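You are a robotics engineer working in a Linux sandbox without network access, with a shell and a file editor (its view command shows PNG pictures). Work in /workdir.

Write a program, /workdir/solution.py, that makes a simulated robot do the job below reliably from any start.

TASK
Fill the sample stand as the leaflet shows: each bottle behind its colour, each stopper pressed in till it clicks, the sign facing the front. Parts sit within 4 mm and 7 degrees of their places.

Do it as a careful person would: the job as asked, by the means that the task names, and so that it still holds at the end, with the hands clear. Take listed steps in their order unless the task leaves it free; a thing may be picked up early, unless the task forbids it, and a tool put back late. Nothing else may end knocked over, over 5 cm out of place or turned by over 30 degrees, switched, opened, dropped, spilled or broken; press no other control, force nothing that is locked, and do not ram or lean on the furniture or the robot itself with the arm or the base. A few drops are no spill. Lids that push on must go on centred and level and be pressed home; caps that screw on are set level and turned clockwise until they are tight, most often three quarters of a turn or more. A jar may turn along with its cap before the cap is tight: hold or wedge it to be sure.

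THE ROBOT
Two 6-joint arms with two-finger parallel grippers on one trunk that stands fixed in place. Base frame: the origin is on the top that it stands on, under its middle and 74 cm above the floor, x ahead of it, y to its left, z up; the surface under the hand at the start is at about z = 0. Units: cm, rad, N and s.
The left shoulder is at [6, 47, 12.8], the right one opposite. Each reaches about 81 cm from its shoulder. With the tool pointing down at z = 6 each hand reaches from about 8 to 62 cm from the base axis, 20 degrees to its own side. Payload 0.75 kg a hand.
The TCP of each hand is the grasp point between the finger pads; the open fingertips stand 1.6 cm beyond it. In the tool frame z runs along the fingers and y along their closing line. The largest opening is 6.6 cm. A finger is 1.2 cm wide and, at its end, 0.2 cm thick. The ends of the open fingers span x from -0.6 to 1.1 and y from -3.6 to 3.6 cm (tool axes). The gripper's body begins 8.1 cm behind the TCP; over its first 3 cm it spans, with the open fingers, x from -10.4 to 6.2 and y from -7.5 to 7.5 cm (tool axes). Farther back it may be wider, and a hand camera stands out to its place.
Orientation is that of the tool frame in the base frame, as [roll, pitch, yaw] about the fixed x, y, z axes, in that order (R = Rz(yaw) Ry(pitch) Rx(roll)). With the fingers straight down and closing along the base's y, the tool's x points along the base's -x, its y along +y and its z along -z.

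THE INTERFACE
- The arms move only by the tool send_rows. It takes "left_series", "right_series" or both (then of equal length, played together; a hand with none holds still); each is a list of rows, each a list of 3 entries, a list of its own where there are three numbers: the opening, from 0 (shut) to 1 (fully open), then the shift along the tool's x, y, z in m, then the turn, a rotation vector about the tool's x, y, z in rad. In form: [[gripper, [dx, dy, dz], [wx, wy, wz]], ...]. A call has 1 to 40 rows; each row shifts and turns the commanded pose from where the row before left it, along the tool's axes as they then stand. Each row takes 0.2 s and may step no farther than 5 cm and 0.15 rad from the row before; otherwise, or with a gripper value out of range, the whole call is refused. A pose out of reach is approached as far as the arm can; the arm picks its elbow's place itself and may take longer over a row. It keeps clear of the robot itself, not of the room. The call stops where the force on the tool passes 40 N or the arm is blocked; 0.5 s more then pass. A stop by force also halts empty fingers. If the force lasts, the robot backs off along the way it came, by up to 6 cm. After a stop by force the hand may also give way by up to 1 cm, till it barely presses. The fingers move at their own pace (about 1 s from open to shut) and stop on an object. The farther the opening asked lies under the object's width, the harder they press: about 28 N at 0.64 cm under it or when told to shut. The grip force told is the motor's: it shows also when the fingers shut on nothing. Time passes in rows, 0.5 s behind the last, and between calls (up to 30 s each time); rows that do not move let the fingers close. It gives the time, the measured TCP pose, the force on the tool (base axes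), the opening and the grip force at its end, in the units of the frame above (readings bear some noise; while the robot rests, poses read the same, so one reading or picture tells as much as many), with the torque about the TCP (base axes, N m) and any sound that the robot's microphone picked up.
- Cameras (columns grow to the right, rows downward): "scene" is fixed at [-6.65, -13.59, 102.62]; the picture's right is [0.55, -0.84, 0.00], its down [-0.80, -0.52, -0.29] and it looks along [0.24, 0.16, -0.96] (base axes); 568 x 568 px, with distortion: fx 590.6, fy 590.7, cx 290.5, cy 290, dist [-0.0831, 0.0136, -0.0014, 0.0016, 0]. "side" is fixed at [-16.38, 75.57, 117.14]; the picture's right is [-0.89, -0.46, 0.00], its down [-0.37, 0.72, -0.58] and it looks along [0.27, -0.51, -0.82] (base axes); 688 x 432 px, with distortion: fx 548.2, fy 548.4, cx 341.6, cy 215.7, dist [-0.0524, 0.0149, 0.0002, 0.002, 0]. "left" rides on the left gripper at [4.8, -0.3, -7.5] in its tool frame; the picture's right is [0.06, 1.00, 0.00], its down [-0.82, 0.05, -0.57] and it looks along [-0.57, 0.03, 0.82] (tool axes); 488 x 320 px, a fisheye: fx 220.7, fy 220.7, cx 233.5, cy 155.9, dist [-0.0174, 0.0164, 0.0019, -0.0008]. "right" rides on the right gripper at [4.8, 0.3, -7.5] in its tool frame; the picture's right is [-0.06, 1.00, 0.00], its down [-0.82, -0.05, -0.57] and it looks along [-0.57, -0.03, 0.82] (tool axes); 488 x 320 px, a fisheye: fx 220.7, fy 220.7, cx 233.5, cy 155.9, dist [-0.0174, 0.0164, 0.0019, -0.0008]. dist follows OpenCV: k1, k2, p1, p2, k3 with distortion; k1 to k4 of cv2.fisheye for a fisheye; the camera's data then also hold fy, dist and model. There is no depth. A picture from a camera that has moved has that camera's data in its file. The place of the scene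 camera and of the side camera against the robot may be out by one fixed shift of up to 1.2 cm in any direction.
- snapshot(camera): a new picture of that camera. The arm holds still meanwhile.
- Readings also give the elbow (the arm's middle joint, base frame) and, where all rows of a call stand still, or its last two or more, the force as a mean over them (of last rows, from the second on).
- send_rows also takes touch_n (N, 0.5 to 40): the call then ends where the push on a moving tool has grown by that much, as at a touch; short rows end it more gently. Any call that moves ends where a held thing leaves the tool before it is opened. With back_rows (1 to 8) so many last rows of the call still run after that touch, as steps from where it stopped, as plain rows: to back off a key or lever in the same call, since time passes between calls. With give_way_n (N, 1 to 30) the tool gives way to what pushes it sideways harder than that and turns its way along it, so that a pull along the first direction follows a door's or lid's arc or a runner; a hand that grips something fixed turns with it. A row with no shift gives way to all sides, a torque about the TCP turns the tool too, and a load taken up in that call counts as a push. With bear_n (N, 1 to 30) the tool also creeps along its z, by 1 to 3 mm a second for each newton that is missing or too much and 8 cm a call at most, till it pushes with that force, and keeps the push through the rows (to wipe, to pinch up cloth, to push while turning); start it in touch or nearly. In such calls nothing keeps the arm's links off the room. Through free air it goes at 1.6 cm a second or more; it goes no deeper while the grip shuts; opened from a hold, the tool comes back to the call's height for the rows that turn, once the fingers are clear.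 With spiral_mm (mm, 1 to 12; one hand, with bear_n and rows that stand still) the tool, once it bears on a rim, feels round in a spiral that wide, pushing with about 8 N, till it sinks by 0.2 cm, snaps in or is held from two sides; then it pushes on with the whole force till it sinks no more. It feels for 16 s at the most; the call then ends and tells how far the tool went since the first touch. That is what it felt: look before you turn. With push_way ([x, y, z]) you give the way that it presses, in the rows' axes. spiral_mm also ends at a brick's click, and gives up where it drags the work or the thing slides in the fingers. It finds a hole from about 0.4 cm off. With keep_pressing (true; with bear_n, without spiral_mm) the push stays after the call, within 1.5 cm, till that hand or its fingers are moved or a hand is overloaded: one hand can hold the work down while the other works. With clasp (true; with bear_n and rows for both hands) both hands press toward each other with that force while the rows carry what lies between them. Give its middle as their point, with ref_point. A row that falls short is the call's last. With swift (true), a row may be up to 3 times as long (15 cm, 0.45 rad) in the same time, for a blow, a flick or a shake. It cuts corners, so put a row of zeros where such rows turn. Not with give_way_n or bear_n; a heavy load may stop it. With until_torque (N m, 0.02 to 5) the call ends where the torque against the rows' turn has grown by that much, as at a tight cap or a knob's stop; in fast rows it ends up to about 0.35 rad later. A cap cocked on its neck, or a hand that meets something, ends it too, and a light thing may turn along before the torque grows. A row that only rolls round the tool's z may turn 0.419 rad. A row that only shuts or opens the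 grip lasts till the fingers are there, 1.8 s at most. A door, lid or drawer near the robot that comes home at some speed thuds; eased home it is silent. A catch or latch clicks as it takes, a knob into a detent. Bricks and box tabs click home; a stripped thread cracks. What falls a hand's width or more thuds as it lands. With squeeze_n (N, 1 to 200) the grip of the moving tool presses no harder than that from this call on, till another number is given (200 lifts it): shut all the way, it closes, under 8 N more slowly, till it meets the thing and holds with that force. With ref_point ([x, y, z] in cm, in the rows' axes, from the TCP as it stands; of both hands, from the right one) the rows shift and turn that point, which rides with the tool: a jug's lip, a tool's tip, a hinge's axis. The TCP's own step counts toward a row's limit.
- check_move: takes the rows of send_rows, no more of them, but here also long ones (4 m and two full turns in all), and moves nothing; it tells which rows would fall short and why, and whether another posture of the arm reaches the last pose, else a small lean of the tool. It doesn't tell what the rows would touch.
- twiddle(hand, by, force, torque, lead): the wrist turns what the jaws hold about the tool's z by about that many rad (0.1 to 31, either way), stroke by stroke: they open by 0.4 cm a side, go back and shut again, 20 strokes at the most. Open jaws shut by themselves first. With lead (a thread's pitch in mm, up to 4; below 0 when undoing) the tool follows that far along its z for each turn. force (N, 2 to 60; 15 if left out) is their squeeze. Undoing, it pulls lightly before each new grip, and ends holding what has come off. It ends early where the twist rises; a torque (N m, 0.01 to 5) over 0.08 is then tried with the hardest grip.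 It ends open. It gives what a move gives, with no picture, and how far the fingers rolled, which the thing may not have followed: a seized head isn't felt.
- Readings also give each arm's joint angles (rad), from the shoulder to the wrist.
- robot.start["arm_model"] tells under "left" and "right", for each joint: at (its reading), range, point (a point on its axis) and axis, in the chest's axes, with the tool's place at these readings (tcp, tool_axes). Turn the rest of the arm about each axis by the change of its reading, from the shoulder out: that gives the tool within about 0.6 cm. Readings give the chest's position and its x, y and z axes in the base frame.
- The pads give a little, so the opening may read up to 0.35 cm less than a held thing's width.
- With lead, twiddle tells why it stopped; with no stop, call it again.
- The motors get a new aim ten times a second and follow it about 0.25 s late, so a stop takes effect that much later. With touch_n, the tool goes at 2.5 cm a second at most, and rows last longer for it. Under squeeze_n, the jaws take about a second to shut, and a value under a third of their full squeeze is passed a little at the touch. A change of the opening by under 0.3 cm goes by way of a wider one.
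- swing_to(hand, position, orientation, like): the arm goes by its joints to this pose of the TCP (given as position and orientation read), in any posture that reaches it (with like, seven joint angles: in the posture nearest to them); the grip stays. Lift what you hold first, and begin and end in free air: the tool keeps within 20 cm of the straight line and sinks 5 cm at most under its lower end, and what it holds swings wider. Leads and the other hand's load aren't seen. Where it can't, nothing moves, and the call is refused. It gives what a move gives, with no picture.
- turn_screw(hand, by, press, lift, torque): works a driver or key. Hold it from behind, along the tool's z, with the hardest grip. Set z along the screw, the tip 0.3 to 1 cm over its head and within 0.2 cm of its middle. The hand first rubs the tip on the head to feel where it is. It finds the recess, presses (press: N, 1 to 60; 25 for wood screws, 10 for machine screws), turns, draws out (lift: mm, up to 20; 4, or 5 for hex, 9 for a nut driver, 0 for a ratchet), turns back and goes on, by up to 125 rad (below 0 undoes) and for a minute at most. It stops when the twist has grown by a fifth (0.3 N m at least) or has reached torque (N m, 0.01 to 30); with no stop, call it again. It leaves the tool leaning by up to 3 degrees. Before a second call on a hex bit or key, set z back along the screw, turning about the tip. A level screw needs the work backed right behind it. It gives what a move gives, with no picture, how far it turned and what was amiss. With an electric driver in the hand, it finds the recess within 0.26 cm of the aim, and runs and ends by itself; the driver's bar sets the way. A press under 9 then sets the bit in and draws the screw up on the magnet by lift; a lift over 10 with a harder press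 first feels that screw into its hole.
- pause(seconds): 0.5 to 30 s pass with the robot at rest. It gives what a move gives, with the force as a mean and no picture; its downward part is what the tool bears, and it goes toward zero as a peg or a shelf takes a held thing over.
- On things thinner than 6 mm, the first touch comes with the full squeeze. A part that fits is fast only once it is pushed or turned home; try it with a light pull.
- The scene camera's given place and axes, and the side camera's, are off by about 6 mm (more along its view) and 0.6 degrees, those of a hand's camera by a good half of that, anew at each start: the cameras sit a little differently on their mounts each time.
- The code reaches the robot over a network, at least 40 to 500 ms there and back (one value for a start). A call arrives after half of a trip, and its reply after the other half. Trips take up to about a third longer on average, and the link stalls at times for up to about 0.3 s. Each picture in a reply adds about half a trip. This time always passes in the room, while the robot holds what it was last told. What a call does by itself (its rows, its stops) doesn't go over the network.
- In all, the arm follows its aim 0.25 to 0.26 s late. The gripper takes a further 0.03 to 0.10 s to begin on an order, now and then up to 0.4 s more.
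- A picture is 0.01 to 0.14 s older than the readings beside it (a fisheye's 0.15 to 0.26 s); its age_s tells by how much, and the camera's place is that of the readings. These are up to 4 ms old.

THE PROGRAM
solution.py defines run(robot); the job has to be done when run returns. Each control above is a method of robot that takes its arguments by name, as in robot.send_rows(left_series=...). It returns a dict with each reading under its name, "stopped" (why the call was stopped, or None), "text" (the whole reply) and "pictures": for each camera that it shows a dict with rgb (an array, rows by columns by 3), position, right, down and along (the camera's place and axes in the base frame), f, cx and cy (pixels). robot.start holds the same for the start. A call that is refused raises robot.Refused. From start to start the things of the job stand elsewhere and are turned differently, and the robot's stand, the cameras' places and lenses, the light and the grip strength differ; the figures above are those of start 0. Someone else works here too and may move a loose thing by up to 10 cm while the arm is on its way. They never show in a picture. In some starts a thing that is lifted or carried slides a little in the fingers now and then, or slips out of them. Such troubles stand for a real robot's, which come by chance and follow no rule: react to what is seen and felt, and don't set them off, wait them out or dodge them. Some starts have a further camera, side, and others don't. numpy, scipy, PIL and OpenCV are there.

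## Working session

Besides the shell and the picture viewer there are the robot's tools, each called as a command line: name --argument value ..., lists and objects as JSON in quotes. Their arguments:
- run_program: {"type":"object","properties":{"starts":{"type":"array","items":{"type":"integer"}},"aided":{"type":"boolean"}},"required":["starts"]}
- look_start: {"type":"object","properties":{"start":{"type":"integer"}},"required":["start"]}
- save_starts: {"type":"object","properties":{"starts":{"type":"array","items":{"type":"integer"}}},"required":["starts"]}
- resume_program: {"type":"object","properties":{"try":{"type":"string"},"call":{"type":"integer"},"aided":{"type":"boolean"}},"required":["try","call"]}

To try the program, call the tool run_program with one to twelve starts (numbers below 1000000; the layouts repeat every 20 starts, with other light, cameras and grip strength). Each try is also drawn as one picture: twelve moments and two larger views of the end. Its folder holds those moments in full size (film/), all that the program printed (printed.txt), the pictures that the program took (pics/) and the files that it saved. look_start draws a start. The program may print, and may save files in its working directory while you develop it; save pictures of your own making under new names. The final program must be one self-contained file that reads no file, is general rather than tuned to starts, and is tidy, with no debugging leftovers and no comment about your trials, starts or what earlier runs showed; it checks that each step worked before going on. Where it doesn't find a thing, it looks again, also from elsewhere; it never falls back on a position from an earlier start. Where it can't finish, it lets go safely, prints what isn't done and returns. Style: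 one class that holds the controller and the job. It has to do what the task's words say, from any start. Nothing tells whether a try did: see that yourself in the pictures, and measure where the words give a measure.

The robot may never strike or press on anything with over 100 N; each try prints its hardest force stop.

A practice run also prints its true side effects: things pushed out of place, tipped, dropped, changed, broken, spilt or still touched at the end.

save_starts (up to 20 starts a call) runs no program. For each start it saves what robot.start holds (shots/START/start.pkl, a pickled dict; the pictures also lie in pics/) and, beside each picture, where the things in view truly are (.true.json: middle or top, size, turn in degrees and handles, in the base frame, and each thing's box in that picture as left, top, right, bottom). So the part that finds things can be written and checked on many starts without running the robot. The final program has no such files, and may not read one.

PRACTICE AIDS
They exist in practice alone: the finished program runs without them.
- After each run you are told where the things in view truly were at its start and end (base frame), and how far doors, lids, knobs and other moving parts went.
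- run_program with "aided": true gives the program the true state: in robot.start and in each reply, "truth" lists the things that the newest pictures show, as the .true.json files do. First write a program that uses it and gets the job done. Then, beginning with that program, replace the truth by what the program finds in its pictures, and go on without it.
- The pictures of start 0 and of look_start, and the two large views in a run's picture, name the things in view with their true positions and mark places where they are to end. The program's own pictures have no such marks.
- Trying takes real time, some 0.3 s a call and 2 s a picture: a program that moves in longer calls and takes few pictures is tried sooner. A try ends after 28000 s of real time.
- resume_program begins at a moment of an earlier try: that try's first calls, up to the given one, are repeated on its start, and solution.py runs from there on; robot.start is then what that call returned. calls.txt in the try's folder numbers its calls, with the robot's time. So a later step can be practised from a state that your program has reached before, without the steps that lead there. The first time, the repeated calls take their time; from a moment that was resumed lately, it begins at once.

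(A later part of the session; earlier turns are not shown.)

```bash
cd /workdir; cat src/a_geom.py src/b_cam.py src/c_models.py
```

```text
"""Fill the sample stand: six bottles, six stoppers and the sign, in the leaflet's order.

Lengths are in cm and angles in rad; poses are 4 x 4 matrices in the base frame.
The arms read some degrees off, so one Kalman filter learns their joint offsets and
the camera mounts together with the poses of all things, from edges in the pictures.
A part that no single hand can take all the way is passed on: bottles and stoppers
by way of a free spot on the table, the sign from hand to hand.
"""
from itertools import islice

import cv2
import numpy as np
from scipy.spatial.transform import Rotation

HANDS = ('left', 'right')
OTHER = {'left': 'right', 'right': 'left'}
SIDE = {'left': 1, 'right': -1}
X, Y, Z = np.eye(3)
inv = np.linalg.inv
norm = np.linalg.norm


# ------------------------------------------------------------------ poses

def turn(vector):
    return cv2.Rodrigues(np.asarray(vector, float))[0]


def frame(place=(0, 0, 0), axes=np.eye(3)):
    pose = np.eye(4)
    pose[:3, :3], pose[:3, 3] = axes, place
    return pose


def twist(x):
    return frame(x[:3], turn(x[3:]))


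def untwist(pose):
    return np.r_[pose[:3, 3], Rotation.from_matrix(pose[:3, :3]).as_rotvec()]


def adjoint(pose):
    axes = pose[:3, :3]
    return np.block([[axes, np.cross(pose[:3, 3], axes.T).T], [np.zeros((3, 3)), axes]])


def flat(x, y, yaw=0.0, z=0.0):
    return frame((x, y, z), turn(yaw * Z))


def raised(pose, height):
    return frame(height * Z) @ pose


def apply(pose, points):
    """Points moved by one pose, or by each of a stack of poses."""
    shift = pose[:, None, :3, 3] if pose.ndim == 3 else pose[:3, 3]
    return np.asarray(points) @ np.swapaxes(pose[..., :3, :3], -1, -2) + shift


def unit(vectors):
    return vectors / (norm(vectors, axis=-1, keepdims=True) + 1e-12)


def wrap(angle):
    return (angle + np.pi) % (2 * np.pi) - np.pi


def heading(vector):
    return np.arctan2(vector[1], vector[0])


def yaw_of(pose):
    return np.arctan2(-pose[0, 1], pose[1, 1])


def tilt_of(pose):
    return np.arccos(np.clip(pose[2, 2], -1, 1))


def circle(count):
    return np.arange(count) * 2 * np.pi / count


def ring(count):
    return np.c_[np.cos(circle(count)), np.sin(circle(count)), np.zeros(count)]


def grid(*axes):
    return np.stack(np.meshgrid(*axes, indexing='ij'), -1).reshape(-1, len(axes)).astype(float)


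def line(start, end, step=2.0, angle=0.12):
    shift = end[:3, 3] - start[:3, 3]
    change = untwist(inv(start) @ end)[3:]
    count = int(max(norm(shift) / step, norm(change) / angle)) + 1
    return [frame(start[:3, 3] + share * shift, start[:3, :3] @ turn(share * change))
            for share in np.arange(1, count + 1) / count]


# ------------------------------------------------------------------ solids

def block(half, low, high, pose=np.eye(4), radius=0.0):
    """An upright box whose upright edges are rounded by the radius."""
    return pose @ frame((low + high) / 2 * Z), np.array([*half, (high - low) / 2]), radius


def post(radius, low, high, pose=np.eye(4)):
    return block((radius, radius), low, high, pose, radius)


def rod(start, end, radius):
    along = unit(end - start)
    across = unit(np.cross(along, (0.01, 0.02, 1)))
    return post(radius, -2, norm(end - start) + 2, frame(start, np.c_[across, np.cross(along, across), along]))


def moved(pose, solids):
    return [(pose @ place, half, radius) for place, half, radius in solids]


def skin(solids):
    """Points over the surface of the solids."""
    parts = []
    for pose, half, radius in solids:
        if radius:
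            points = np.vstack([radius * ring(10) + z * Z for z in np.linspace(-half[2], half[2], 4)])
        else:
            points = grid(*[np.linspace(-size, size, int(size) + 2) for size in half])
        parts.append(apply(pose, points))
    return np.vstack(parts)


def grounded(axes, solids):
    """The pose with these axes at which the solids rest on the table, round the origin."""
    points = apply(frame(axes=axes), skin(solids))
    return frame(-np.r_[points[:, :2].mean(0), points[:, 2].min()], axes)


def distance(points, solids, limit=6.0):
    """Signed distance of each point from the nearest solid, up to the limit."""
    nearest = np.full(points.shape[:-1], limit)
    low, high = points.reshape(-1, 3).min(0), points.reshape(-1, 3).max(0)
    for pose, half, radius in solids:
        extent = abs(pose[:3, :3]) @ half + limit
        if np.any(pose[:3, 3] + extent < low) or np.any(pose[:3, 3] - extent > high):
            continue
        x, y, z = np.moveaxis(abs((points - pose[:3, 3]) @ pose[:3, :3]) - half + (radius, radius, 0), -1, 0)
        side = np.hypot(np.maximum(x, 0), np.maximum(y, 0)) + np.minimum(np.maximum(x, y), 0) - radius
        outside = np.hypot(np.maximum(side, 0), np.maximum(z, 0))
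        nearest = np.minimum(nearest, outside + np.minimum(np.maximum(side, z), 0))
    return nearest


def blocked(eye, points, solids):
    """Which of the points a solid hides from the eye."""
    hidden = np.zeros(len(points), bool)
    end = 1 - 0.25 / norm(points - eye, axis=1)
    for pose, half, radius in solids:
        if radius:
            pose = pose @ flat(0, 0, heading((eye - pose[:3, 3]) @ pose[:3, :3]))
        start, way = (eye - pose[:3, 3]) @ pose[:3, :3], (points - eye) @ pose[:3, :3] + 1e-9
        size = half + (0.1, 0.1, 0)
        a, b = (-size - start) / way, (size - start) / way
        enter, leave = np.minimum(a, b).max(1), np.maximum(a, b).min(1)
        hidden |= (enter < leave) & (enter > 0) & (enter < end)
    return hidden


# ------------------------------------------------------------------ arm and hand

UPPER_ARM, FOREARM, HAND_LENGTH, WRIST_REACH = np.array([5.955, 0, 30.0]), 30.0, 19.97, 60.1
JOINT_MIN = np.array([-2.6, -1.7, 0.42, -2.9, 0.15, -2.95])
JOINT_MAX = np.array([2.6, 1.19, 3.05, 2.9, 2.15, 2.95])
COMFORT = np.array([0.3, 0.3, 0.85, 0.4, 0.4, 0.6, 0.3, 0.15, 0.3, 0.4, 0.3, 0.6])     # margins to these limits
FULL_OPENING = 6.6
PAD = np.array([0.27, 0, 1.0])      # where the fingers press, in the tool frame
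ARM_BASE = [post(11.5, 0, 1.5), post(7.0, 1.5, 8), post(6.0, 8, 17), block((7, 5), 0, 6, frame(-13 * X))]
BASE_GUARD = [post(11.5, 0, 8), post(8.6, 0, 19)]       # within this the robot may refuse a pose
TRUNK = [post(5.5, 0, 23), rod(9 * Z, 60 * Z - 17 * X, 4)]
GRIPPER = [block((5.1, 7.5), -12.5, -8.1, frame(1.1 * X)), block((3.8, 3.0), -14.5, -8.1, frame(-7.7 * X)),
           block((1.5, 1.5), -9, -7, frame(4.8 * X))]
# Rows of z, least and greatest x, and how far a finger's faces lie outside the opening there.
FINGER = ((1.6, -0.2, 0.8, 0, 0.45), (0.6, -0.5, 1.1, 0.1, 0.8), (-0.5, -0.9, 1.3, 0.2, 1.2),
          (-1.6, -1.3, 1.5, 0.3, 1.7), (-2.8, -1.7, 1.9, 0.4, 2.9), (-4.3, -2.2, 2.1, 0.6, 4.0),
          (-6.2, -2.8, 2.3, 0.8, 4.2))


def tool(place, yaw, lean=0.0):
    """Fingers down, the camera looking toward yaw, the fingertips leaning that way."""
    return frame(place, turn(yaw * Z) @ turn(-lean * Y) @ np.diag([-1.0, 1, -1]))


def pinch(place, yaw, lean):
    """The tool's pose with its pads at the place."""
    return tool(place, yaw, lean) @ frame(-PAD)


def viewpoint(point, yaw, reach, slant):
    """The tool's pose with the camera seeing the point clear of the fingers, at a slant from straight down."""
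    eye = point - reach * turn(yaw * Z) @ (np.sin(slant), 0, -np.cos(slant))
    return tool(eye, yaw, slant - 0.35) @ frame((-4.8, 0, 7.5))


def forward(hand, q):
    """Tool pose, elbow and wrist for six joint angles, measured from the shoulder."""
    sign = -SIDE[hand]
    axes = turn(sign * q[0] * Z) @ turn(q[1] * Y)
    elbow = axes @ UPPER_ARM
    axes = axes @ turn(q[2] * Y)
    wrist = elbow + FOREARM * axes[:, 2]
    axes = axes @ turn(sign * q[3] * Z) @ turn(q[4] * Y) @ turn(sign * q[5] * Z)
    return frame(wrist + HAND_LENGTH * axes[:, 2], axes), elbow, wrist


def backward(hand, pose):
    """Elbow-up joint angles for a tool pose measured from the shoulder."""
    sign = -SIDE[hand]
    wrist = pose[:3, 3] - HAND_LENGTH * pose[:3, 2]
    upper, crank = norm(UPPER_ARM), np.arctan2(UPPER_ARM[0], UPPER_ARM[2])
    cosine = (wrist @ wrist - upper ** 2 - FOREARM ** 2) / (2 * upper * FOREARM)
    bend = np.arccos(np.clip(cosine, -1, 1))
    waist = heading(wrist)
    lift = (np.arctan2(norm(wrist[:2]), wrist[2]) - crank
            - np.arctan2(FOREARM * np.sin(bend), upper + FOREARM * np.cos(bend)))
    rest = (turn(waist * Z) @ turn((lift + bend + crank) * Y)).T @ pose[:3, :3]
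    return np.array([sign * waist, lift, bend + crank, sign * heading(rest[:, 2]),
                     tilt_of(rest), sign * np.arctan2(rest[2, 1], -rest[2, 0])])


def within_limits(hand, pose):
    """The nearest pose, measured from the shoulder, that the arm can take."""
    wrist = apply(pose, -HAND_LENGTH * Z)
    pose = frame(-max(norm(wrist) - WRIST_REACH, 0) * unit(wrist)) @ pose
    return forward(hand, np.clip(backward(hand, pose), JOINT_MIN, JOINT_MAX))[0]


def fingers(opening):
    return [block((x, y / 2), low, high, frame(side * (opening + y) / 2 * Y))
            for side in (-1, 1) for x, y, low, high in ((1.3, 1.4, -1.6, 1.6), (2.5, 4.2, -8.1, -1.6))]


def hand_points(opening):
    """Points over the fingers and the gripper, in the tool frame, and the room that each needs."""
    points = [skin(GRIPPER), grid([-3, 3], [-3, 3], [-15, -18, -21])]
    for z, low, high, inner, outer in FINGER:
        across = opening / 2 + np.linspace(inner, outer, 3)
        points.append(grid(np.linspace(low, high, 3), np.r_[across, -across], [z]))
    points = np.vstack(points)
    return points, np.interp(points[:, 2], (-8, 0.6, 1.6), (0.8, 0.25, 0.1))


def rows(poses, opening):
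    """The rows of a series that leads from pose to pose."""
    steps = [untwist(inv(a) @ b) for a, b in zip(poses, poses[1:])]
    return [[float(np.clip(opening / FULL_OPENING, 0, 1)), (step[:3] / 100).tolist(), step[3:].tolist()]
            for step in steps]


def arc(start, end, pivot):
    """Poses from start to end that swing round the pivot and never turn the wrist through its stop."""
    def polar(pose):
        wrist = pose[:3, 3] - HAND_LENGTH * pose[:3, 2] - pivot
        return np.array([heading(wrist), norm(wrist[:2]), wrist[2], wrap(yaw_of(pose) - heading(wrist))])

    first, way = polar(start), polar(end) - polar(start)
    lean = [turn(-yaw_of(pose) * Z) @ pose[:3, :3] for pose in (start, end)]
    change = Rotation.from_matrix(lean[0].T @ lean[1]).as_rotvec()
    length = norm([way[0] * (first[1] + max(way[1], 0)), way[1], way[2]]) + HAND_LENGTH * norm(change)
    count = int(max(length / 3.0, (abs(way[0] + way[3]) + norm(change)) / 0.13)) + 1
    poses = []
    for share in np.arange(1, count + 1) / count:
        bearing, radius, z, yaw = first + share * way
        axes = turn((bearing + yaw) * Z) @ lean[0] @ turn(share * change)
        wrist = pivot + (radius * np.cos(bearing), radius * np.sin(bearing), z)
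        poses.append(frame(wrist + HAND_LENGTH * axes[:, 2], axes))
    return poses


# ------------------------------------------------------------------ pictures

# Colours as they look once the picture is balanced on the table top.
RGB = {name: np.array(colour, float) for name, colour in {
    'table': (75, 125, 112), 'wood': (165, 142, 82), 'dark': (40, 36, 28), 'paper': (166, 180, 159),
    'purple': (66, 42, 52), 'tray': (100, 97, 73), 'cork': (125, 96, 60), 'plug': (165, 155, 120),
    'glass': (135, 165, 155),
    'red patch': (190, 78, 60), 'yellow patch': (217, 212, 60), 'orange patch': (215, 142, 50),
    'green patch': (74, 138, 81), 'brown patch': (118, 84, 58), 'black patch': (62, 69, 64),
    'red label': (125, 57, 46), 'yellow label': (132, 128, 28), 'orange label': (148, 90, 23),
    'green label': (51, 96, 53), 'brown label': (79, 57, 38), 'black label': (46, 53, 49),
    'red spice': (104, 107, 89), 'yellow spice': (148, 148, 95), 'orange spice': (170, 139, 87),
    'green spice': (134, 121, 91), 'brown spice': (122, 108, 91), 'black spice': (90, 97, 87)}.items()}


def camera_pose(picture):
    axes = np.c_[picture['right'], picture['down'], picture['along']]
    return frame(picture['position'], Rotation.from_matrix(axes).as_matrix())


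def project(view, points):
    """Pixels of points that are given in the camera's frame."""
    a, b, depth = np.moveaxis(points, -1, 0)
    k = view['dist']
    if view['model'] == 'fisheye':
        radius = np.hypot(a, b) + 1e-9
        angle = np.arctan2(radius, depth)
        t = np.minimum(angle, 1.5) ** 2
        scale = angle * (1 + t * (k[0] + t * (k[1] + t * (k[2] + t * k[3])))) / radius
        x, y = a * scale, b * scale
    else:
        a, b = a / np.maximum(depth, 1e-3), b / np.maximum(depth, 1e-3)
        t = np.minimum(a * a + b * b, 1.5)
        scale = 1 + t * (k[0] + t * (k[1] + t * k[4]))
        x = a * scale + 2 * k[2] * a * b + k[3] * (t + 2 * a * a)
        y = b * scale + k[2] * (t + 2 * b * b) + 2 * k[3] * a * b
    return np.stack([view['f'] * x + view['cx'], view['fy'] * y + view['cy']], -1)


def cells(view, poses, points):
    """Row and column indices of the points, placed by each pose; those outside fall on the border."""
    where = project(view, apply(inv(view['pose']) @ poses, points))
    where = np.clip(where + 0.5, 0, np.subtract(view['free'].shape[::-1], 1)).astype(int)
    return where[..., 1], where[..., 0]


def sample(image, where):
    """Bilinear samples of an image at a rows x columns x 2 array of pixels."""
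    where = where.astype(np.float32)
    return cv2.remap(image, where[..., 0], where[..., 1], cv2.INTER_LINEAR)


def table_gain(view, points):
    """The gain per channel that gives the table top, which most of the points show, its usual colour, or None."""
    rgb, where = cv2.blur(view['rgb'], (5, 5)).astype(float), cells(view, np.eye(4)[None], points)
    shown = rgb[where][view['free'][where] > 0]
    if len(shown) < 40:
        return None
    red, green, blue = np.moveaxis(rgb * RGB['table'] / (np.median(shown, axis=0) + 1), -1, 0)
    teal = (green > 1.25 * red) & (blue > 1.12 * red) & (blue > 0.68 * green) & (green > 45)
    return RGB['table'] / np.median(rgb[teal], axis=0) if teal.mean() > 0.02 else None


def tint(rgb):
    """Two numbers for the hue and one, of little weight, for the brightness."""
    log = np.log(np.asarray(rgb, np.float32) + 12)
    return np.stack([log[..., 0] - log[..., 1] + 0.06, log[..., 2] - log[..., 1] + 0.1, 0.2 * log.mean(-1)], -1)


def likeness(view, colour):
    """From 0 to 1, how much each pixel looks like the named colour; a burnt-out channel may be brighter."""
    if colour not in view['likeness']:
        image, burnt, wanted = view['image'], view['burnt'], tint(RGB[colour])
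        light = np.sum(image * ~burnt, -1) / (~burnt @ RGB[colour] + 1)
        shown = tint(np.maximum(image, burnt * light[..., None] * RGB[colour]))
        tolerance = 0.11 + 0.3 * norm(wanted[:2])
        view['likeness'][colour] = np.exp(-np.sum((shown - wanted) ** 2, -1) / tolerance ** 2)
< truncated lines 358-504 >
...2.5 * Y))],
    'sign': [block(SIGN_HALF[:2], 0, 2 * SIGN_HALF[2])],
    'bottle': [post(1.7, 0, 6.7), post(1.25, 6.7, 8.2)],
    'stopper': [post(0.9, 0, 1.1), post(1.35, 1.1, 2.6)]}
CORE = {'stand': (0, 2.2, STAND_TOP), 'tray': (0, 0, 1.8), 'leaflet': (0, -4, 11), 'sign': (0, 0, 14),
        'bottle': (0, 0, 5.5), 'stopper': (0, 0, 2.3)}
RESTS = {**dict.fromkeys(('stand', 'leaflet'), [flat(0, 0, yaw) for yaw in circle(64)]),
         **dict.fromkeys(('tray', 'sign'), [flat(0, 0, yaw) for yaw in circle(48)[:24]]),
         **dict.fromkeys(ROUND, [np.eye(4)])}
RESTS['sign'] = [raised(pose, 0.45) for pose in RESTS['sign']]
FALLEN = {kind: [flat(0, 0, yaw) @ grounded(turn(tilt * Y), SOLIDS[kind])
                 for tilt in tilts for yaw in circle(24 if 0 < tilt < 3 else 1)]
          for kind, tilts in (('bottle', (0, np.pi, np.pi / 2)), ('stopper', (0, np.pi, np.pi / 2, 1.03)))}
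SUPPORTS = {'tray': ('tray', 1.4), 'stand': ('wood', STAND_TOP)}       # colour and height
LEAST_EDGES = {'stand': 32, 'sign': 25, 'bottle': 20, 'stopper': 12}
LEAST_SHARE = {'stand': 0.5, 'sign': 0.4, 'bottle': 0.42, 'stopper': 0.5}
SURE_SHARE = 0.55                   # of the edges of a thing that is found anew
FINGER_LINES = np.array([[(0.628, 0, 1.481), (-0.112, 0, 1.488)],
                         [(-0.112, 0, 1.488), (-2.704, 0.726, -5.7)],
                         [(0.858, 0.121, 1.6), (1.697, 1.973, -2.6)]])
GLASS = np.array([0.3, 0.5, 0.8])   # the step of colour into glass
FROM_CORK, FROM_PURPLE = (-0.5, 0.5, 0.7), (-0.35, 0.9, 0.05)


def rectangle(x, y, z, half, spacing):
    """Points round a level rectangle, with their directions and outward directions."""
    points, outward = [], []
    for axis, other in ((0, 1), (1, 0)):
        count = int(2 * half[other] / spacing) + 1
        for side in (-1, 1):
            for share in (np.arange(count) + 0.5) / count * 2 - 1:
                out = side * np.eye(3)[axis]
                points.append((x, y, z) + half[axis] * out + share * (half[other] - 0.15) * np.eye(3)[other])
                outward.append(out)
    return np.array(points), np.cross(Z, outward), np.array(outward)


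def hoop(radius, z, count=32):
    """Points round a level circle, with their directions and outward directions."""
    return radius * ring(count) + z * Z, np.cross(Z, ring(count)), ring(count)


def band(radius, angles, heights):
    return np.array([(radius * np.cos(angle), radius * np.sin(angle), z) for angle in angles for z in heights])


def toward(model, eye):
    """For each edge point, the cosine between its outward direction and the way to the eye."""
    return np.sum(unit(eye - model[:, :3]) * model[:, 6:9], 1)


def belt(eye, radius, z, outward, step, **options):
    """The part in sight of an edge round a cylinder."""
    model = edges(*hoop(radius, z), step, **options)
    model = model[toward(model, eye) > 0.08]
    model[:, 6:9] = outward
    return model


def flanks(eye, radius, low, high, step, **options):
    """The two straight outlines of a cylinder."""
    spread = np.arccos(min(radius / (norm(eye[:2]) + 1e-9), 1))
    parts = []
    for angle in (heading(eye) - spread, heading(eye) + spread):
        points = band(radius, [angle], np.arange(low, high, 0.35))
        parts.append(edges(points, Z, band(1, [angle], [0]), step, **options))
    return np.vstack(parts)[:None if spread > 0.7 else 0]


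STAND_PRINT = np.vstack(
    [edges(hole + hoop(HOLE_RADIUS, STAND_TOP, 20)[0], *hoop(1, 0, 20)[1:], RGB['wood'] - RGB['dark'], weight=0.3)
     for hole in HOLES]
    + [edges(*rectangle(hole[0], PATCH_Y, STAND_TOP, PATCH_HALF, 0.5), RGB['wood'] - RGB[colour + ' patch'])
       for hole, colour in zip(HOLES, BOTTLES)]
    + [edges(*rectangle(0, SLOT_Y, STAND_TOP, SLOT_HALF, 0.7), RGB['wood'] - RGB['dark'])])
STAND_RIM = edges(*rectangle(0, 0, STAND_TOP, STAND_HALF, 0.8), RGB['table'] - RGB['wood'], weight=0.6)


def stand_outline(eye):
    return np.vstack([STAND_PRINT, STAND_RIM[toward(STAND_RIM, eye) < 0]])


def bottle_outline(eye, colour):
    label, spice = RGB[colour + ' label'], RGB[colour + ' spice']
    parts = [belt(eye, 1.722, 2.76, -Z, spice - label), belt(eye, 1.722, 5.67, Z, spice - label),
             flanks(eye, 1.722, 3.0, 5.6, RGB['table'] - label, purity=0.2),
             belt(eye, 1.71, 0.34, -Z, unit(RGB['table'] - spice) + unit(RGB['dark'] - spice), purity=0.2)]
    if unit(eye - 8.2 * Z)[2] > 0.5:
        parts += [edges(*hoop(1.26, 8.18), -GLASS, weight=0.6), edges(*hoop(0.996, 8.18), GLASS, weight=0.6)]
    else:
        parts.append(flanks(eye, 1.26, 7.1, 8.1, -GLASS))
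    return np.vstack(parts)


def stopper_outline(eye):
    parts = [flanks(eye, 1.355, 1.25, 2.4, FROM_CORK, purity=0)]
    for radius, z, side in ((1.35, 2.49, 1), (1.34, 1.065, -1)):
        rim = edges(*hoop(radius, z), FROM_CORK, purity=0)
        parts.append(rim[toward(rim, eye) * side * (eye[2] - z) < 0])
    return np.vstack(parts)


SIGN_LABEL = edges(*[part @ turn(-np.pi / 2 * X) for part in rectangle(0, 11.71, SIGN_HALF[1], (9.72, 2.41), 0.8)],
                   RGB['purple'] - RGB['paper'])


def sign_outline(eye):
    """The edges of the board that have the background beside them and, from the front, those of its label."""
    middle = SIGN_HALF[2] * Z
    parts = [SIGN_LABEL] if unit(eye - middle)[1] < -0.3 else []
    for axis in range(3):
        a, b = (axis + 1) % 3, (axis + 2) % 3
        for side_a, side_b in grid([-1, 1], [-1, 1]):
            shown = [side * (eye - middle)[k] > SIGN_HALF[k] for k, side in ((a, side_a), (b, side_b))]
            if shown[0] != shown[1]:
                out_a, out_b = side_a * np.eye(3)[a], side_b * np.eye(3)[b]
                along = np.linspace(-1, 1, int(4 * SIGN_HALF[axis]) + 3) * (SIGN_HALF[axis] - 0.2)
                points = middle + SIGN_HALF * (out_a + out_b) + np.outer(along, np.eye(3)[axis])
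                parts.append(edges(points, np.eye(3)[axis], out_b if shown[0] else out_a, FROM_PURPLE, purity=0))
    model = np.vstack(parts)
    return model[abs(np.sum(unit(eye - model[:, :3]) * model[:, 3:6], 1)) < 0.93]


def finger_lines(opening, side):
    return (FINGER_LINES + opening / 2 * Y) * (1, side, 1)


def mask_hand(view, mount, opening):
    """Take the fingers and the rim of the lens out of the free part of a hand camera's picture."""
    rows, columns = np.indices(view['free'].shape)
    view['free'][np.hypot(columns - view['cx'], rows - view['cy']) > 1.08 * view['f']] = 0
    for side in (-1, 1):
        (tip, corner), (_, root), (_, knuckle) = project(view, apply(inv(mount), finger_lines(opening, side)))
        outside = view['cx'] + side * 300
        shape = np.int32([tip, corner, root, (root[0], 400), (outside, 400), (outside, knuckle[1] - 18),
                          knuckle + (side * 15, -6), knuckle])
        cv2.fillPoly(view['free'], [shape], 0)
        cv2.polylines(view['free'], [shape], True, 0, 7)


def finger_outline(opening):
    parts = []
    for side in (-1, 1):
        shares = (np.linspace(0.2, 0.8, 6), np.linspace(0.05, 0.9, 22), np.linspace(0.06, 0.8, 18))
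        for (a, b), share, outward in zip(finger_lines(opening, side), shares, (-side * Y, -side * Y, X)):
            parts.append(edges(a + share[:, None] * (b - a), b - a, outward, (1, 1.2, 1)))
    return np.vstack(parts)


OUTLINES = {'stand': stand_outline, 'sign': sign_outline, **dict.fromkeys(STOPPERS, stopper_outline),
            **{colour: lambda eye, colour=colour: bottle_outline(eye, colour) for colour in BOTTLES}}

# Coloured marks by which things are searched for; the x of a round thing faces the camera.
MARKS = {
    'stand': [(grid(hole[0] + np.array([-1.2, 0, 1.2]), PATCH_Y + np.array([-0.3, 0.3]), [STAND_TOP]),
               colour + ' patch', 0.5) for hole, colour in zip(HOLES, BOTTLES)]
    + [(np.vstack([grid(np.linspace(-15.6, 15.6, 13), [2.2], [STAND_TOP]),
                   grid(np.linspace(-15.6, 15.6, 7), [-2.2, -0.6], [STAND_TOP]),
                   grid([-15, -12.5, 12.5, 15], [4.2], [STAND_TOP])]), 'wood', 3),
       (np.vstack([HOLES + STAND_TOP * Z, grid(np.linspace(-9, 9, 7), [SLOT_Y], [STAND_TOP])]), 'wood', -0.6),
       (rectangle(0, 0, 2.0, (19, 7.7), 4)[0], 'wood', -1.2)],
    'tray': [(np.vstack([grid([-7.6, -2.75, 2.75, 7.6], [-4.8, -1.5, 1.5, 4.8], [1.8]),
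                         grid([-5.5, 0, 5.5], [0], [1.8])]), 'tray', 2),
             (TRAY_SEATS + 2.5 * Z, 'cork', 0.7),
             (rectangle(0, 0, 0.9, (9.6, 6.8), 3)[0], 'table', 1.5)],
    'leaflet': [(apply(LEAFLET_FACE, grid(np.linspace(-20, 20, 9), [0], [1, 5, 12, 20, 28])), 'paper', 2),
                (apply(LEAFLET_FACE, grid([-22, 22], [0], [2, 6, 10])), 'paper', -1),
                (grid(np.linspace(-20, 20, 9), [-10.6], [0]), 'table', 1)],
    'sign': [(grid(np.linspace(-9.4, 9.4, 7), [0], [3.5, 6, 8.3, 14.3]), 'purple', 3),
             (np.vstack([grid([-10.7, 10.7], [0], [4, 8, 12, 14]),
                         grid(np.linspace(-9, 9, 5), [-1.4, 1.4], [2.4])]), 'purple', -1.5),
             (grid(np.linspace(-11, 11, 6), [-1.4, 1.4], [2.4]), 'table', -1)],
    **dict.fromkeys(STOPPERS, [(np.vstack([hoop(1.0, 2.6, 8)[0], hoop(0.4, 2.6, 4)[0]]), 'cork', 2),
                               (band(1.9, np.linspace(1.2, 5.08, 8), [2.6]), 'cork', -1.5),
                               (band(2.0, np.linspace(-0.8, 0.8, 3), [1.1]), 'cork', -0.5)]),
    **{colour: [(band(1.7, np.linspace(-0.9, 0.9, 5), [3.4, 5.0]), colour + ' label', 2),
                (np.vstack([band(1.5, np.linspace(-1.2, 1.2, 5), [6.3]), band(1.7, [-0.5, 0.5], [1.6])]),
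                 colour + ' spice', 2),
                (band(2.4, [-1.5, 1.5], [1.5, 4, 6.5]), 'table', 0.8)] for colour in BOTTLES}}
PRINT_MARKS = [(grid(np.linspace(-8, 8, 9), [0], [9.8, 11.2, 12.8]), 'purple', -1)]


# Radius, top and colour of each section of a round part, from the foot up.
SECTIONS = {**dict.fromkeys(STOPPERS, [(0.85, 1.1, 'plug'), (1.35, 2.6, 'cork')]),
            **{colour: [(1.7, 2.76, colour + ' spice'), (1.7, 5.67, colour + ' label'),
                        (1.7, 6.7, colour + ' spice'), (1.25, 8.2, 'glass')] for colour in BOTTLES}}


def coat(name, eye):
    """Points that are spread evenly over what the eye sees of a round part, and their colours."""
    radii, tops, colours = zip(*SECTIONS[name])
    sight = unit(tops[-1] / 2 * Z - eye)
    across = unit(np.cross(sight, (0.01, 0.02, 1)))
    span, depths = (np.linspace(-1, 1, count) * (tops[-1] / 2 + 0.6) for count in (21, 50))
    rays = tops[-1] / 2 * Z + grid(span, span, depths) @ [across, np.cross(sight, across), sight]
    section = np.searchsorted((0, *tops), rays[:, 2])
    inside = (norm(rays[:, :2], axis=1) < np.take((0, *radii, 0), section)).reshape(-1, len(depths))
    first = (inside & (inside.cumsum(1) == 1)).ravel()
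    return [(rays[first & (section == k + 1)], colour) for k, colour in enumerate(colours)]


def resemblance(views, name, poses):
    """How many points of a round part the pictures bear out, at each of some nearby poses of one attitude."""
    return np.mean([sum(view['evidence'][colour][cells(view, poses, points)].sum(1)
                        for points, colour in coat(name, apply(inv(poses[len(poses) // 2]), view['pose'][:3, 3])))
                    for view in views], 0)


def faced(view, pose):
    """The sign's pose, turned round if its print is not on the side that was taken for its front."""
    printed = rate(view, PRINT_MARKS, pose[None])[0] > 0
    return pose if printed == (apply(inv(pose), view['pose'][:3, 3])[1] < 0) else pose @ flat(0, 0, np.pi)


def picture_noise(name, seen):
    """The covariance of one picture's fit; the sign's distance shows poorly, and so does its face if seen edge-on."""
    spread = np.diag([0.04] * 3 + [0.001] * 3) ** 2
    if name == 'sign':
        sight = np.r_[inv(seen)[:3, 3] - SIGN_HALF[2] * Z, 0, 0, 0]
        spread += np.outer(sight, sight) * 0.025 ** 2
        spread += np.diag([0.6, 0, 0.6, 0, 0.05, 0]) ** 2 * (abs(unit(sight)[1]) < 0.2)
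    return spread


# ------------------------------------------------------------------ how the parts are handled

SEATS = {**{colour: ('stand', frame(hole + HOLE_FLOOR * Z)) for colour, hole in zip(BOTTLES, HOLES)},
         **{stopper: (colour, frame(STOPPER_SEAT * Z)) for stopper, colour in zip(STOPPERS, BOTTLES)},
         'sign': ('stand', frame((0, SLOT_Y, SLOT_FLOOR)))}
DEPTH = {'bottle': STAND_TOP - HOLE_FLOOR, 'stopper': 1.1, 'sign': STAND_TOP - SLOT_FLOOR}
MIDDLE = {'bottle': 4.1, 'stopper': 1.3, 'sign': SIGN_HALF[2]}
PAD_HEIGHT = {'bottle': 4.8, 'stopper': 2.05, 'sign': 12.3}
LYING_PADS = {'bottle': (4.8, 2.0), 'stopper': (2.05,)}
PICK_RISE = {'bottle': 5.2, 'stopper': 2.4, 'sign': 4.0}    # from the grip up to where the fingers are clear
OPENING = {'bottle': 5.0, 'stopper': 4.4, 'sign': 3.0}
WIDTH = {'bottle': (2.9, 3.7), 'stopper': (2.2, 2.9), 'sign': (0.5, 1.0)}
CLEAR_HEIGHT = 13.0     # of a part's foot over the filled stand
SETTLE_RISE, PUSH_LENGTH = 2.0, 9.0
LEANS, LYING_LEANS = (0, 0.2, 0.35, 0.5, 0.6, -0.2, -0.4), (0, 0.3, 0.55, 0.75, 0.95, -0.3, -0.55, -0.7)
SIGN_GRIPS = [pinch((x, 0, PAD_HEIGHT['sign']), yaw, lean)
              for x, yaw, lean in grid((-8.3, -6, -4, -2, 0, 2, 4, 6, 8.3), (0, np.pi), (-0.3, 0, 0.25, 0.45, 0.65))]
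MEETINGS = [flat(x, y, yaw, 14.0) for x, y, yaw in grid((20, 28), (-7, 0, 7), circle(12))]
PASSING_COST, LAYING_COST = 2.5, 10.0
LAID = {kind: [grounded(turn(side * tilt * Y), SOLIDS[kind]) for side in (-1, 1)]
        for kind, tilt in (('bottle', np.pi / 2), ('stopper', 1.9))}     # an inverted stopper tips over from here
SLIDES = [frame(PAD + (x, 0, z), turn(pitch * Y)) @ frame(-PAD)
          for x, z, pitch in ((0, 0.7, 0), (0, 1.4, 0), (0, -0.7, 0), (0.7, 0, 0), (-0.7, 0, 0),
                              (0, 0, 0.2), (0, 0, -0.2), (0, 0, 0.4), (0, 0, -0.4))]
SIGN_LEANS = (-0.07, -0.035, 0, 0.035, 0.07)        # that the slot allows
FEET = {**dict.fromkeys(ROUND, np.zeros((1, 3))), 'sign': grid([-7, 7], [0], [0])}
CALIBRATION_VIEWS = ((0, 30, 0.45), (0.9, 26, 0.35), (-0.9, 26, 0.35), (0, 23, 0.8), (0.5, 30, 0.7), (-0.5, 30, 0.7))
LOOKOUTS = np.array([(42, 45, 0), (42, 18, 0), (12, 20, 0), (20, 62, 0), (25, -5, 0)])


def awkwardness(held):
    """A cost for holding a part aslant or off its middle."""
    grip = inv(held)
    return 2.5 * tilt_of(grip @ np.diag([1, -1, -1, 1])) ** 2 + 0.025 * norm(apply(grip, PAD)[:2]) ** 2


def centred(held, kind):
    """A part's pose in the tool frame once the fingers have squared and centred it."""
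    if kind in ROUND:
        change = np.cross(held[:3, 2], unit(held[:3, 2] * (1, 0, 1)))
        held = held @ flat(0, 0, -np.arctan2(held[1, 0], held[1, 1]))
    else:
        change = np.cross(held[:3, 1], np.sign(held[1, 1]) * Y)
    held = frame(PAD, turn(change)) @ frame(-PAD) @ held
    return frame(-held[1, 3] * Y) @ held
```

```bash
cd /workdir; cat src/f_plan.py src/e_move.py
```

```text
    # -------------------------------------------------------------- choosing hands and grips

    def grips(self, name):
        """Groups of tool poses that hold a part; those of a group hold it alike."""
        pose, kind = self.where(name), KIND[name]
        if kind == 'sign':
            return [[pose @ grip] for grip in SIGN_GRIPS]
        if tilt_of(pose) < 0.3:
            return [[pinch(apply(pose, PAD_HEIGHT[kind] * Z), yaw, lean) for yaw in circle(24)] for lean in LEANS]
        if tilt_of(pose) > 2.8:
            pad = apply(pose, (MIDDLE[kind] + 0.3) * Z)
            return [[pinch(pad, yaw, lean) for yaw in circle(24)] for lean in LYING_LEANS]
        return [[pinch(apply(pose, height * Z), heading(pose[:3, 2]) + flip, lean)]
                for height, flip, lean in grid(LYING_PADS[kind], (0, np.pi), LYING_LEANS)]

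    def picking(self, hand, name, poses, extra=()):
        """The cost and the best of the tool poses for taking a part."""
        kind = KIND[name]
        return self.easiest(hand, poses, PICK_RISE[kind] + SETTLE_RISE + 1, OPENING[kind],
                            self.obstacles(hand) + list(extra),
                            self.obstacles(hand, name, 'holder') if kind != 'stopper' else self.obstacles(hand, 'tray'))

    def seat(self, name):
        base, pose = SEATS[name]
        return self.where(base) @ pose

    def placing(self, hand, name, held):
        """The cost and the best tool pose for seating a part that lies so in the hand."""
        kind, seat = KIND[name], self.seat(name)
        poses = [seat @ flat(0, 0, spin) @ inv(held) for spin in circle(24 if kind in ROUND else 1)]
        soft = self.solids_of(other for other in ('leaflet',) + PARTS if other not in (name, SEATS[name][0]))
        cost, pose = self.easiest(hand, poses, CLEAR_HEIGHT - seat[2, 3], OPENING[kind],
                                  self.obstacles(hand, name), soft + self.body())
        return cost + awkwardness(held), pose

    def best_placing(self, name):
        """The least cost at which a bottle or a stopper could be seated, by either hand with any grip."""
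        pad = PAD_HEIGHT[KIND[name]] * Z
        return min(self.placing(hand, name, inv(pinch(pad, 0, lean)))[0] for hand in HANDS for lean in LEANS)

    def setting(self, hand, name, held):
        """The cost and the tool pose for putting a part on the table: upright, else on its side, else as it is held."""
        kind, choices = KIND[name], [[np.eye(4)]]
        if kind in ROUND:
            choices += [LAID[kind], [grounded((tool((0, 0, 0), 0) @ held)[:3, :3], SOLIDS[kind])]]
        for rank, attitudes in enumerate(choices):
            cost, pose = self.free_spot(hand, name, held, attitudes)
            if pose is not None:
                break
        return cost + rank * LAYING_COST, pose

    def free_spot(self, hand, name, held, attitudes):
        """The cost and the tool pose for putting a part down in one of the attitudes, if possible between the arms."""
        solids, part = self.obstacles(hand, name), (skin(SOLIDS[KIND[name]]), 1.5)
        spots = grid(np.arange(12, 50, 3), np.arange(-39, 40, 3), [2])
        gaps = distance(spots, solids, 9)
        reaches = np.max([norm(spots - self.shoulder[side], axis=1) for side in HANDS], 0)
        best = (np.inf, None)
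        for count, k in enumerate(k for k in np.argsort(reaches - 2 * gaps) if gaps[k] > 4):
            places = [flat(*spots[k, :2], spin) @ attitude for spin in circle(16) for attitude in attitudes]
            poses = [place @ inv(held) for place in places
                     if self.strain(hand, place @ inv(held)) < np.inf and self.room([place], part, solids, False) > 0]
            best = min(best, self.easiest(hand, poses, 8, FULL_OPENING, solids, solids), key=lambda option: option[0])
            if best[0] < 1.5 or count >= (60 if name == 'sign' and best[1] is None else 5):
                break
        return best

    def handover(self, hand, held, offers):
        """The cost, the sign's pose and the other hand's grip for passing it on; offers lists (cost, grip)."""
        other, shape = OTHER[hand], hand_points(OPENING['sign'])
        giver = moved(inv(held), GRIPPER + fingers(OPENING['sign']))
        best = (np.inf, None, None)
        for cost, grip in offers:
            if cost >= best[0]:
                break
            way = [raised(grip, height) for height in (-PICK_RISE['sign'] - 1, 0, 3, 6)]
            if self.room(way, shape, giver, table=False) < 0.6:
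                continue
            for pose in MEETINGS:
                total = cost + self.strain(hand, raised(pose @ inv(held), 5))
                total += self.strain(other, raised(pose @ grip, 7)) if total < best[0] else 0
                if total < best[0] and self.room([pose @ inv(held), pose @ grip], shape, self.solids('sign')) > 2:
                    best = total, pose, grip
        return best

    def offers(self, hand):
        """The grips with which a hand could seat the sign, with their costs, the cheapest first."""
        costs = [self.placing(hand, 'sign', inv(grip))[0] for grip in SIGN_GRIPS]
        return [(costs[k], SIGN_GRIPS[k]) for k in np.argsort(costs) if costs[k] < np.inf]

    def detour(self, hand, name):
        """A function that gives the cost of seating a part, held in a given way, by passing it on first."""
        if name == 'sign':
            offers = self.offers(OTHER[hand])
            return lambda held: PASSING_COST + awkwardness(held) + self.handover(hand, held, offers)[0]
        best = self.best_placing(name)
        return lambda held: PASSING_COST + awkwardness(held) + best + self.setting(hand, name, held)[0]

    def choose_grip(self, name):
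        """The hand and the tool pose with which a part is best taken, seeing where it has to go, or twice None."""
        options = []
        for hand in HANDS:
            for poses in self.grips(name):
                cost, pose = self.picking(hand, name, poses)
                if pose is not None:
                    held = centred(inv(pose) @ self.where(name), KIND[name])
                    options.append([cost + self.placing(hand, name, held)[0], hand, pose, cost, held])
        if not options:
            return None, None
        best, detours = min(options, key=lambda option: option[0]), {}
        for option in sorted(options, key=lambda option: option[3] + awkwardness(option[4])):
            _, hand, _, cost, held = option
            if cost + PASSING_COST + awkwardness(held) < best[0]:
                detours[hand] = detours.get(hand) or self.detour(hand, name)
                option[0] = min(option[0], cost + detours[hand](held))
                best = min(best, option, key=lambda option: option[0])
        if best[0] == np.inf:
            raise RuntimeError(f'no grip brings {name} to its place')
        return best[1:3]

    def choose_push(self, name):
        """The hand, its first pose and the shift with which a push on one end best brings a part into the open."""
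        pose, kind = self.where(name), KIND[name]
        part, solids = (skin(SOLIDS[kind]), 0), self.solids(name) + self.body()
        best = (np.inf, None, None, None)
        for end, aside in grid((0, np.pi), (-0.5, -0.25, 0, 0.25, 0.5)):
            way = heading(pose[:3, 2]) + end
            shift = turn((way + aside) * Z) @ (PUSH_LENGTH * X)
            tip = self.middle(name) - turn(way * Z) @ (MIDDLE[kind] * X) - 2.2 * unit(shift)
            gaps = [self.room([frame(share * shift) @ pose], part, solids, False) for share in (0, 0.3, 0.6, 0.85)]
            if min(gaps) < gaps[0] - 0.3:
                continue
            for hand in HANDS:
                obstacles = self.obstacles(hand, name)
                poses = [pinch(tip, yaw, lean) for yaw, lean in grid(circle(16), LEANS)]
                poses = [start for start in poses if self.strain(hand, frame(shift) @ start) < np.inf and
                         self.room(line(start, frame(shift) @ start), hand_points(0), obstacles) > 0]
                cost, start = self.easiest(hand, poses, 6, 0, self.obstacles(hand), obstacles)
                best = min(best, (cost - 3 * min(gaps[-1], 3), hand, start, shift), key=lambda option: option[0])
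        if best[0] == np.inf:
            raise RuntimeError(f'{name} is out of reach')
        return best[1:]

    # -------------------------------------------------------------- weighing poses

    def bearing(self, hand, place):
        return heading(place - self.shoulder[hand])

    def strain(self, hand, pose, slack=0.0):
        """A cost for being near the arm's limits; infinite beyond them."""
        q = self.joints_for(hand, pose)
        margin = np.r_[q - JOINT_MIN, JOINT_MAX - q]
        if margin.min() < -slack:
            return np.inf
        return 2.5 * np.sum(np.maximum(1 - margin / COMFORT, 0) ** 2) + 0.2 * q[3] ** 2 + 0.05 * q[5] ** 2

    def dislike(self, pose):
        """A cost for holding the tool as it was when something went wrong."""
        return 2.0 * sum(norm(pose[:2, 3] - other[:2, 3]) < 3 and norm(pose[:3, :3] - other[:3, :3]) < 0.6
                         for other in self.shunned)

    @staticmethod
    def room(poses, shape, solids, table=True):
        """The least gap, beyond what they need, between the points of a shape at the poses and the solids."""
        points = apply(np.array(poses), shape[0])
        gaps = distance(points, solids)
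        return np.min((np.minimum(gaps, points[..., 2]) if table else gaps) - shape[1])

    def obstacles(self, hand, *left_out):
        return self.solids(*left_out) + self.body() + self.limb(OTHER[hand], self.parking(OTHER[hand]))

    def easiest(self, hand, poses, rise, opening, hard, soft):
        """The cost and the best of the poses to come straight down on, clear of hard and far from soft solids."""
        shape, best = hand_points(opening), (np.inf, None)
        strains = [self.strain(hand, pose) + self.strain(hand, raised(pose, rise)) + self.dislike(pose)
                   for pose in poses]
        for k in np.argsort(strains):
            if strains[k] >= best[0]:
                break
            way = [raised(poses[k], height) for height in np.linspace(0, rise, 4)]
            cost = strains[k] + 4 * max(1 - self.room(way, shape, soft, table=False) / 1.5, 0) ** 2
            if cost < best[0] and self.room(way, shape, hard) > 0 and self.permitted(hand, way[::-1], opening):
                best = cost, poses[k]
        return best

    def permitted(self, hand, way, opening):
        """Whether the robot lets the tool go through the poses; it is asked only if they pass near an arm's base."""
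        if self.room(way, hand_points(opening), self.body(BASE_GUARD), table=False) > 0:
            return True
        way = arc(self.where(hand), way[0], self.shoulder[hand])[::3] + way
        series = rows([self.reading(hand)] + [self.reading_for(hand, pose) for pose in way], opening)
        return 'short' not in self.robot.check_move(**{hand + '_series': series})['text']

    def vantages(self, hand, point, yaws, reach, slant, avoid):
        """Poses from which the hand's camera sees the point, those nearest to the wished one first."""
        options = []
        for yaw, aside, steeper, farther in grid(yaws, wrap(circle(20)), (-0.2, 0, 0.2, 0.4, 0.6), (0, 5, 10, 16)):
            pose = viewpoint(point, yaw + aside, reach + farther, slant + steeper)
            cost = 2 * aside ** 2 + 6 * steeper ** 2 + 0.15 * farther
            options.append((cost + self.strain(hand, pose) + self.dislike(pose) if cost < 12 else np.inf, pose))
        costs, poses = map(np.array, zip(*options))
        costs += 4 * blocked(point, (poses @ self.local[EYE[hand]])[:, :3, 3], self.solids())
        shape, solids = hand_points(self.opening[hand]), self.obstacles(hand) + self.body(BASE_GUARD) + list(avoid)
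        return (poses[k] for k in np.argsort(costs)
                if costs[k] < np.inf and self.room([poses[k]], shape, solids) > (2 if hand in self.calibrated else 4))

    def parking(self, hand):
        """Out of the other arm's way; with a load, well within the table's edge."""
        x, y, yaw = (28, 45, 0) if self.load(hand) else (23, 64, 0.8)
        return tool((x, y * SIDE[hand], 28), yaw * SIDE[hand])

    def aloft(self, hand, pose, height):
        """The pose lifted to the height and drawn in till the arm reaches it."""
        pose = raised(pose, max(height - pose[2, 3], 0))
        wrist = apply(pose, -HAND_LENGTH * Z) - self.shoulder[hand] - self.arm[hand][6:9]
        excess = norm(wrist[:2]) - np.sqrt(max(59.0 ** 2 - wrist[2] ** 2, 0))
        return frame(-max(excess, 0) * unit(wrist * (1, 1, 0))) @ pose

    def route(self, hand, goal):
        """Poses that lead up, across and down to the goal, no higher than the things on the way require."""
        start, load = self.where(hand), self.load(hand)
        points, need = hand_points(self.width(hand) if load else max(self.opening[hand], self.width(hand)))
        if load:
            carried = skin(moved(self.local[load], SOLIDS[KIND[load]]))
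            points, need = np.vstack([points, carried]), np.r_[need, np.full(len(carried), 0.2)]
        shape, solids = (points, need), self.solids(load) + self.body(ARM_BASE + BASE_GUARD) + self.limb(OTHER[hand])
        ends = min(self.room([start, goal], shape, solids) - 0.2, 0.3)
        best = (-np.inf, None)
        for up, across in self.crossings(hand, start, goal):
            path = line(start, up) + across + line(across[-1], goal)
            if all(self.strain(hand, pose, slack=0.1) < np.inf for pose in across + [goal]):
                spare = min(self.room(across, shape, solids) - 1.5, self.room(path, shape, solids) - ends)
                spare -= 0.5 * any(self.strain(hand, pose) == np.inf for pose in across)
                best = max(best, (spare, path), key=lambda option: option[0])
                if spare >= 0:
                    break
        return best[1] if best[0] > -1.2 else None

    def crossings(self, hand, start, goal):
        """Pairs of a pose over the start and a way from there to over the goal, the plainest first."""
        pivot, lowest = self.shoulder[hand], max(start[2, 3], goal[2, 3])
        ends = [[self.aloft(hand, pose, lowest + extra) for pose in (start, goal)] for extra in (0, 3, 6, 9, 13, 18)]
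        for up, over in ends:
            yield up, arc(up, over, pivot)
            first, last = self.drawn_in(hand, up), self.drawn_in(hand, over)
            yield up, arc(up, first, pivot) + arc(first, last, pivot) + arc(last, over, pivot)
        for up, over in ends:
            first, last = (backward(hand, frame(-pivot) @ pose) for pose in (up, over))
            joints = np.linspace(first, last, int(abs(last - first).sum() / 0.15) + 2)
            yield up, [frame(pivot) @ forward(hand, q)[0] for q in joints]

    def drawn_in(self, hand, pose):
        """The pose with its wrist brought to a middling radius and its yaw in line with the arm."""
        bearing = self.bearing(hand, pose[:3, 3])
        axes = turn((bearing - yaw_of(pose)) * Z) @ pose[:3, :3]
        place = self.shoulder[hand] + turn(bearing * Z) @ (38 * X) + HAND_LENGTH * axes[:, 2]
        return frame((*place[:2], pose[2, 3]), axes)

    # -------------------------------------------------------------- moving

    def send(self, hand, targets, hold=1, **options):
        """Go through the poses, given as they should read. False if a touch ended the move."""
        shoulder, poses = frame(self.shoulder[hand]), [self.reading(hand)]
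        for target in targets:
            poses += line(poses[-1], shoulder @ within_limits(hand, inv(shoulder) @ target), 4.5, 0.14)
        series = rows(poses + poses[-1:] * hold, self.opening[hand])
        for first in range(0, len(series), 40):
            self.accept(self.robot.send_rows(**{hand + '_series': series[first:first + 40]}, **options))
            stopped, text = self.reply['stopped'], self.reply['text']
            if 'as much as was asked' in text or 'bear_n' in options:
                return False
            if stopped or targets and 'short by' in text:
                self.check_load(hand)
                raise RuntimeError(f'the {hand} arm was stopped: {stopped or "out of reach"}')
        return True

    def reach_any(self, hand, goals):
        """Go to the first of the goals to which there is a free way; False if there is none."""
        path = next(filter(None, (self.route(hand, goal) for goal in goals)), None)
        if path:
            self.send(hand, [self.reading_for(hand, raised(pose, 0.5)) for pose in path])
            self.check_load(hand)
        return bool(path)

    def travel(self, hand, goal):
        if not self.reach_any(hand, [goal]):
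            raise RuntimeError(f'the {hand} hand finds no free way')

    def visit(self, hand, point, yaws, reach, slant=0.55, avoid=()):
        """Bring the hand's camera to where it sees the point; False if it can't get there."""
        return self.reach_any(hand, islice(self.vantages(hand, point, yaws, reach, slant, avoid), 0, 60, 2))

    def park(self, hand):
        if norm(self.where(hand)[:3, 3] - self.parking(hand)[:3, 3]) > 5:
            self.opening[hand] = 0 if self.load(hand) else FULL_OPENING
            self.travel(hand, self.parking(hand))

    def grip(self, hand, opening, hold=2):
        self.opening[hand] = opening
        self.send(hand, [], hold)

    def slide(self, hand, shift, step, **options):
        start = self.reading(hand)
        return self.send(hand, line(start, frame(shift) @ start, step), **options)

    def lift(self, hand, height):
        """Go straight up; the joints' friction would draw the tool inward as it starts."""
        start = self.reading(hand)
        outward = turn(self.bearing(hand, start[:3, 3]) * Z) @ (0.3, 0, 1)
        top = self.aloft(hand, self.where(hand), self.where(hand)[2, 3] + height)
        first = frame(outward) @ start
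        last = frame(outward + top[:3, 3] - self.where(hand)[:3, 3]) @ start
        self.send(hand, line(start, first, 0.6) + line(first, last, 1.0))
        self.check_load(hand)

    def lower(self, hand, z, force, beyond=0.0):
        """Go straight down to a height, or till something holds the tool up; returns how far that is above."""
        self.clicked = False
        for _ in range(6):
            before = self.where(hand)[2, 3]
            if before < z + 0.15 or self.clicked:
                break
            free = self.slide(hand, (z - beyond - before) * Z, 0.4, touch_n=force)
            if not free and before - self.where(hand)[2, 3] < 0.25:
                break
        return self.where(hand)[2, 3] - z

    def settle(self, hand, goal, tip, tolerance):
        """Come down on the goal always the same way, so that the joints' friction acts alike each time."""
        target = self.reading_for(hand, goal)
        above = raised(target, SETTLE_RISE)
        aside = frame(turn(self.bearing(hand, goal[:3, 3]) * Z) @ (0, 0.9, 0.4)) @ above
        for _ in range(4):
            self.send(hand, [aside, aside, above] + line(above, target, 0.7))
            miss = apply(self.reading(hand), tip) - apply(target, tip)
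            askew = untwist(self.reading(hand) @ inv(target))[3:]
            if norm(miss[:2]) < tolerance and abs(miss[2]) < 0.4 and norm(askew) < 0.02:
                break
        self.check_load(hand)

    def align(self, hand, goal, tips, tolerance, watch):
        """Settle on goal() and watch() by turns, till the tips lie over their places."""
        for attempt in range(5):
            if norm(self.where(hand)[:2, 3] - goal()[:2, 3]) > 2 or self.where(hand)[2, 3] > goal()[2, 3] + 5:
                self.travel(hand, raised(goal(), SETTLE_RISE))
            self.settle(hand, goal(), tips.mean(0), 0.7 * tolerance)
            watch()
            miss = apply(self.where(hand), tips) - apply(goal(), tips)
            if norm(miss[:, :2], axis=1).max() < tolerance * (1 + 0.25 * attempt):
                return
        raise RuntimeError(f'the {hand} hand does not come to rest on its mark')

    def check_load(self, hand):
        name = self.load(hand)
        if name and not self.holds(hand, name):
            raise RuntimeError(f'{name} has slipped out of the fingers')

    def holds(self, hand, name):
        least, most = WIDTH[KIND[name]]
        return least < self.width(hand) < most
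```

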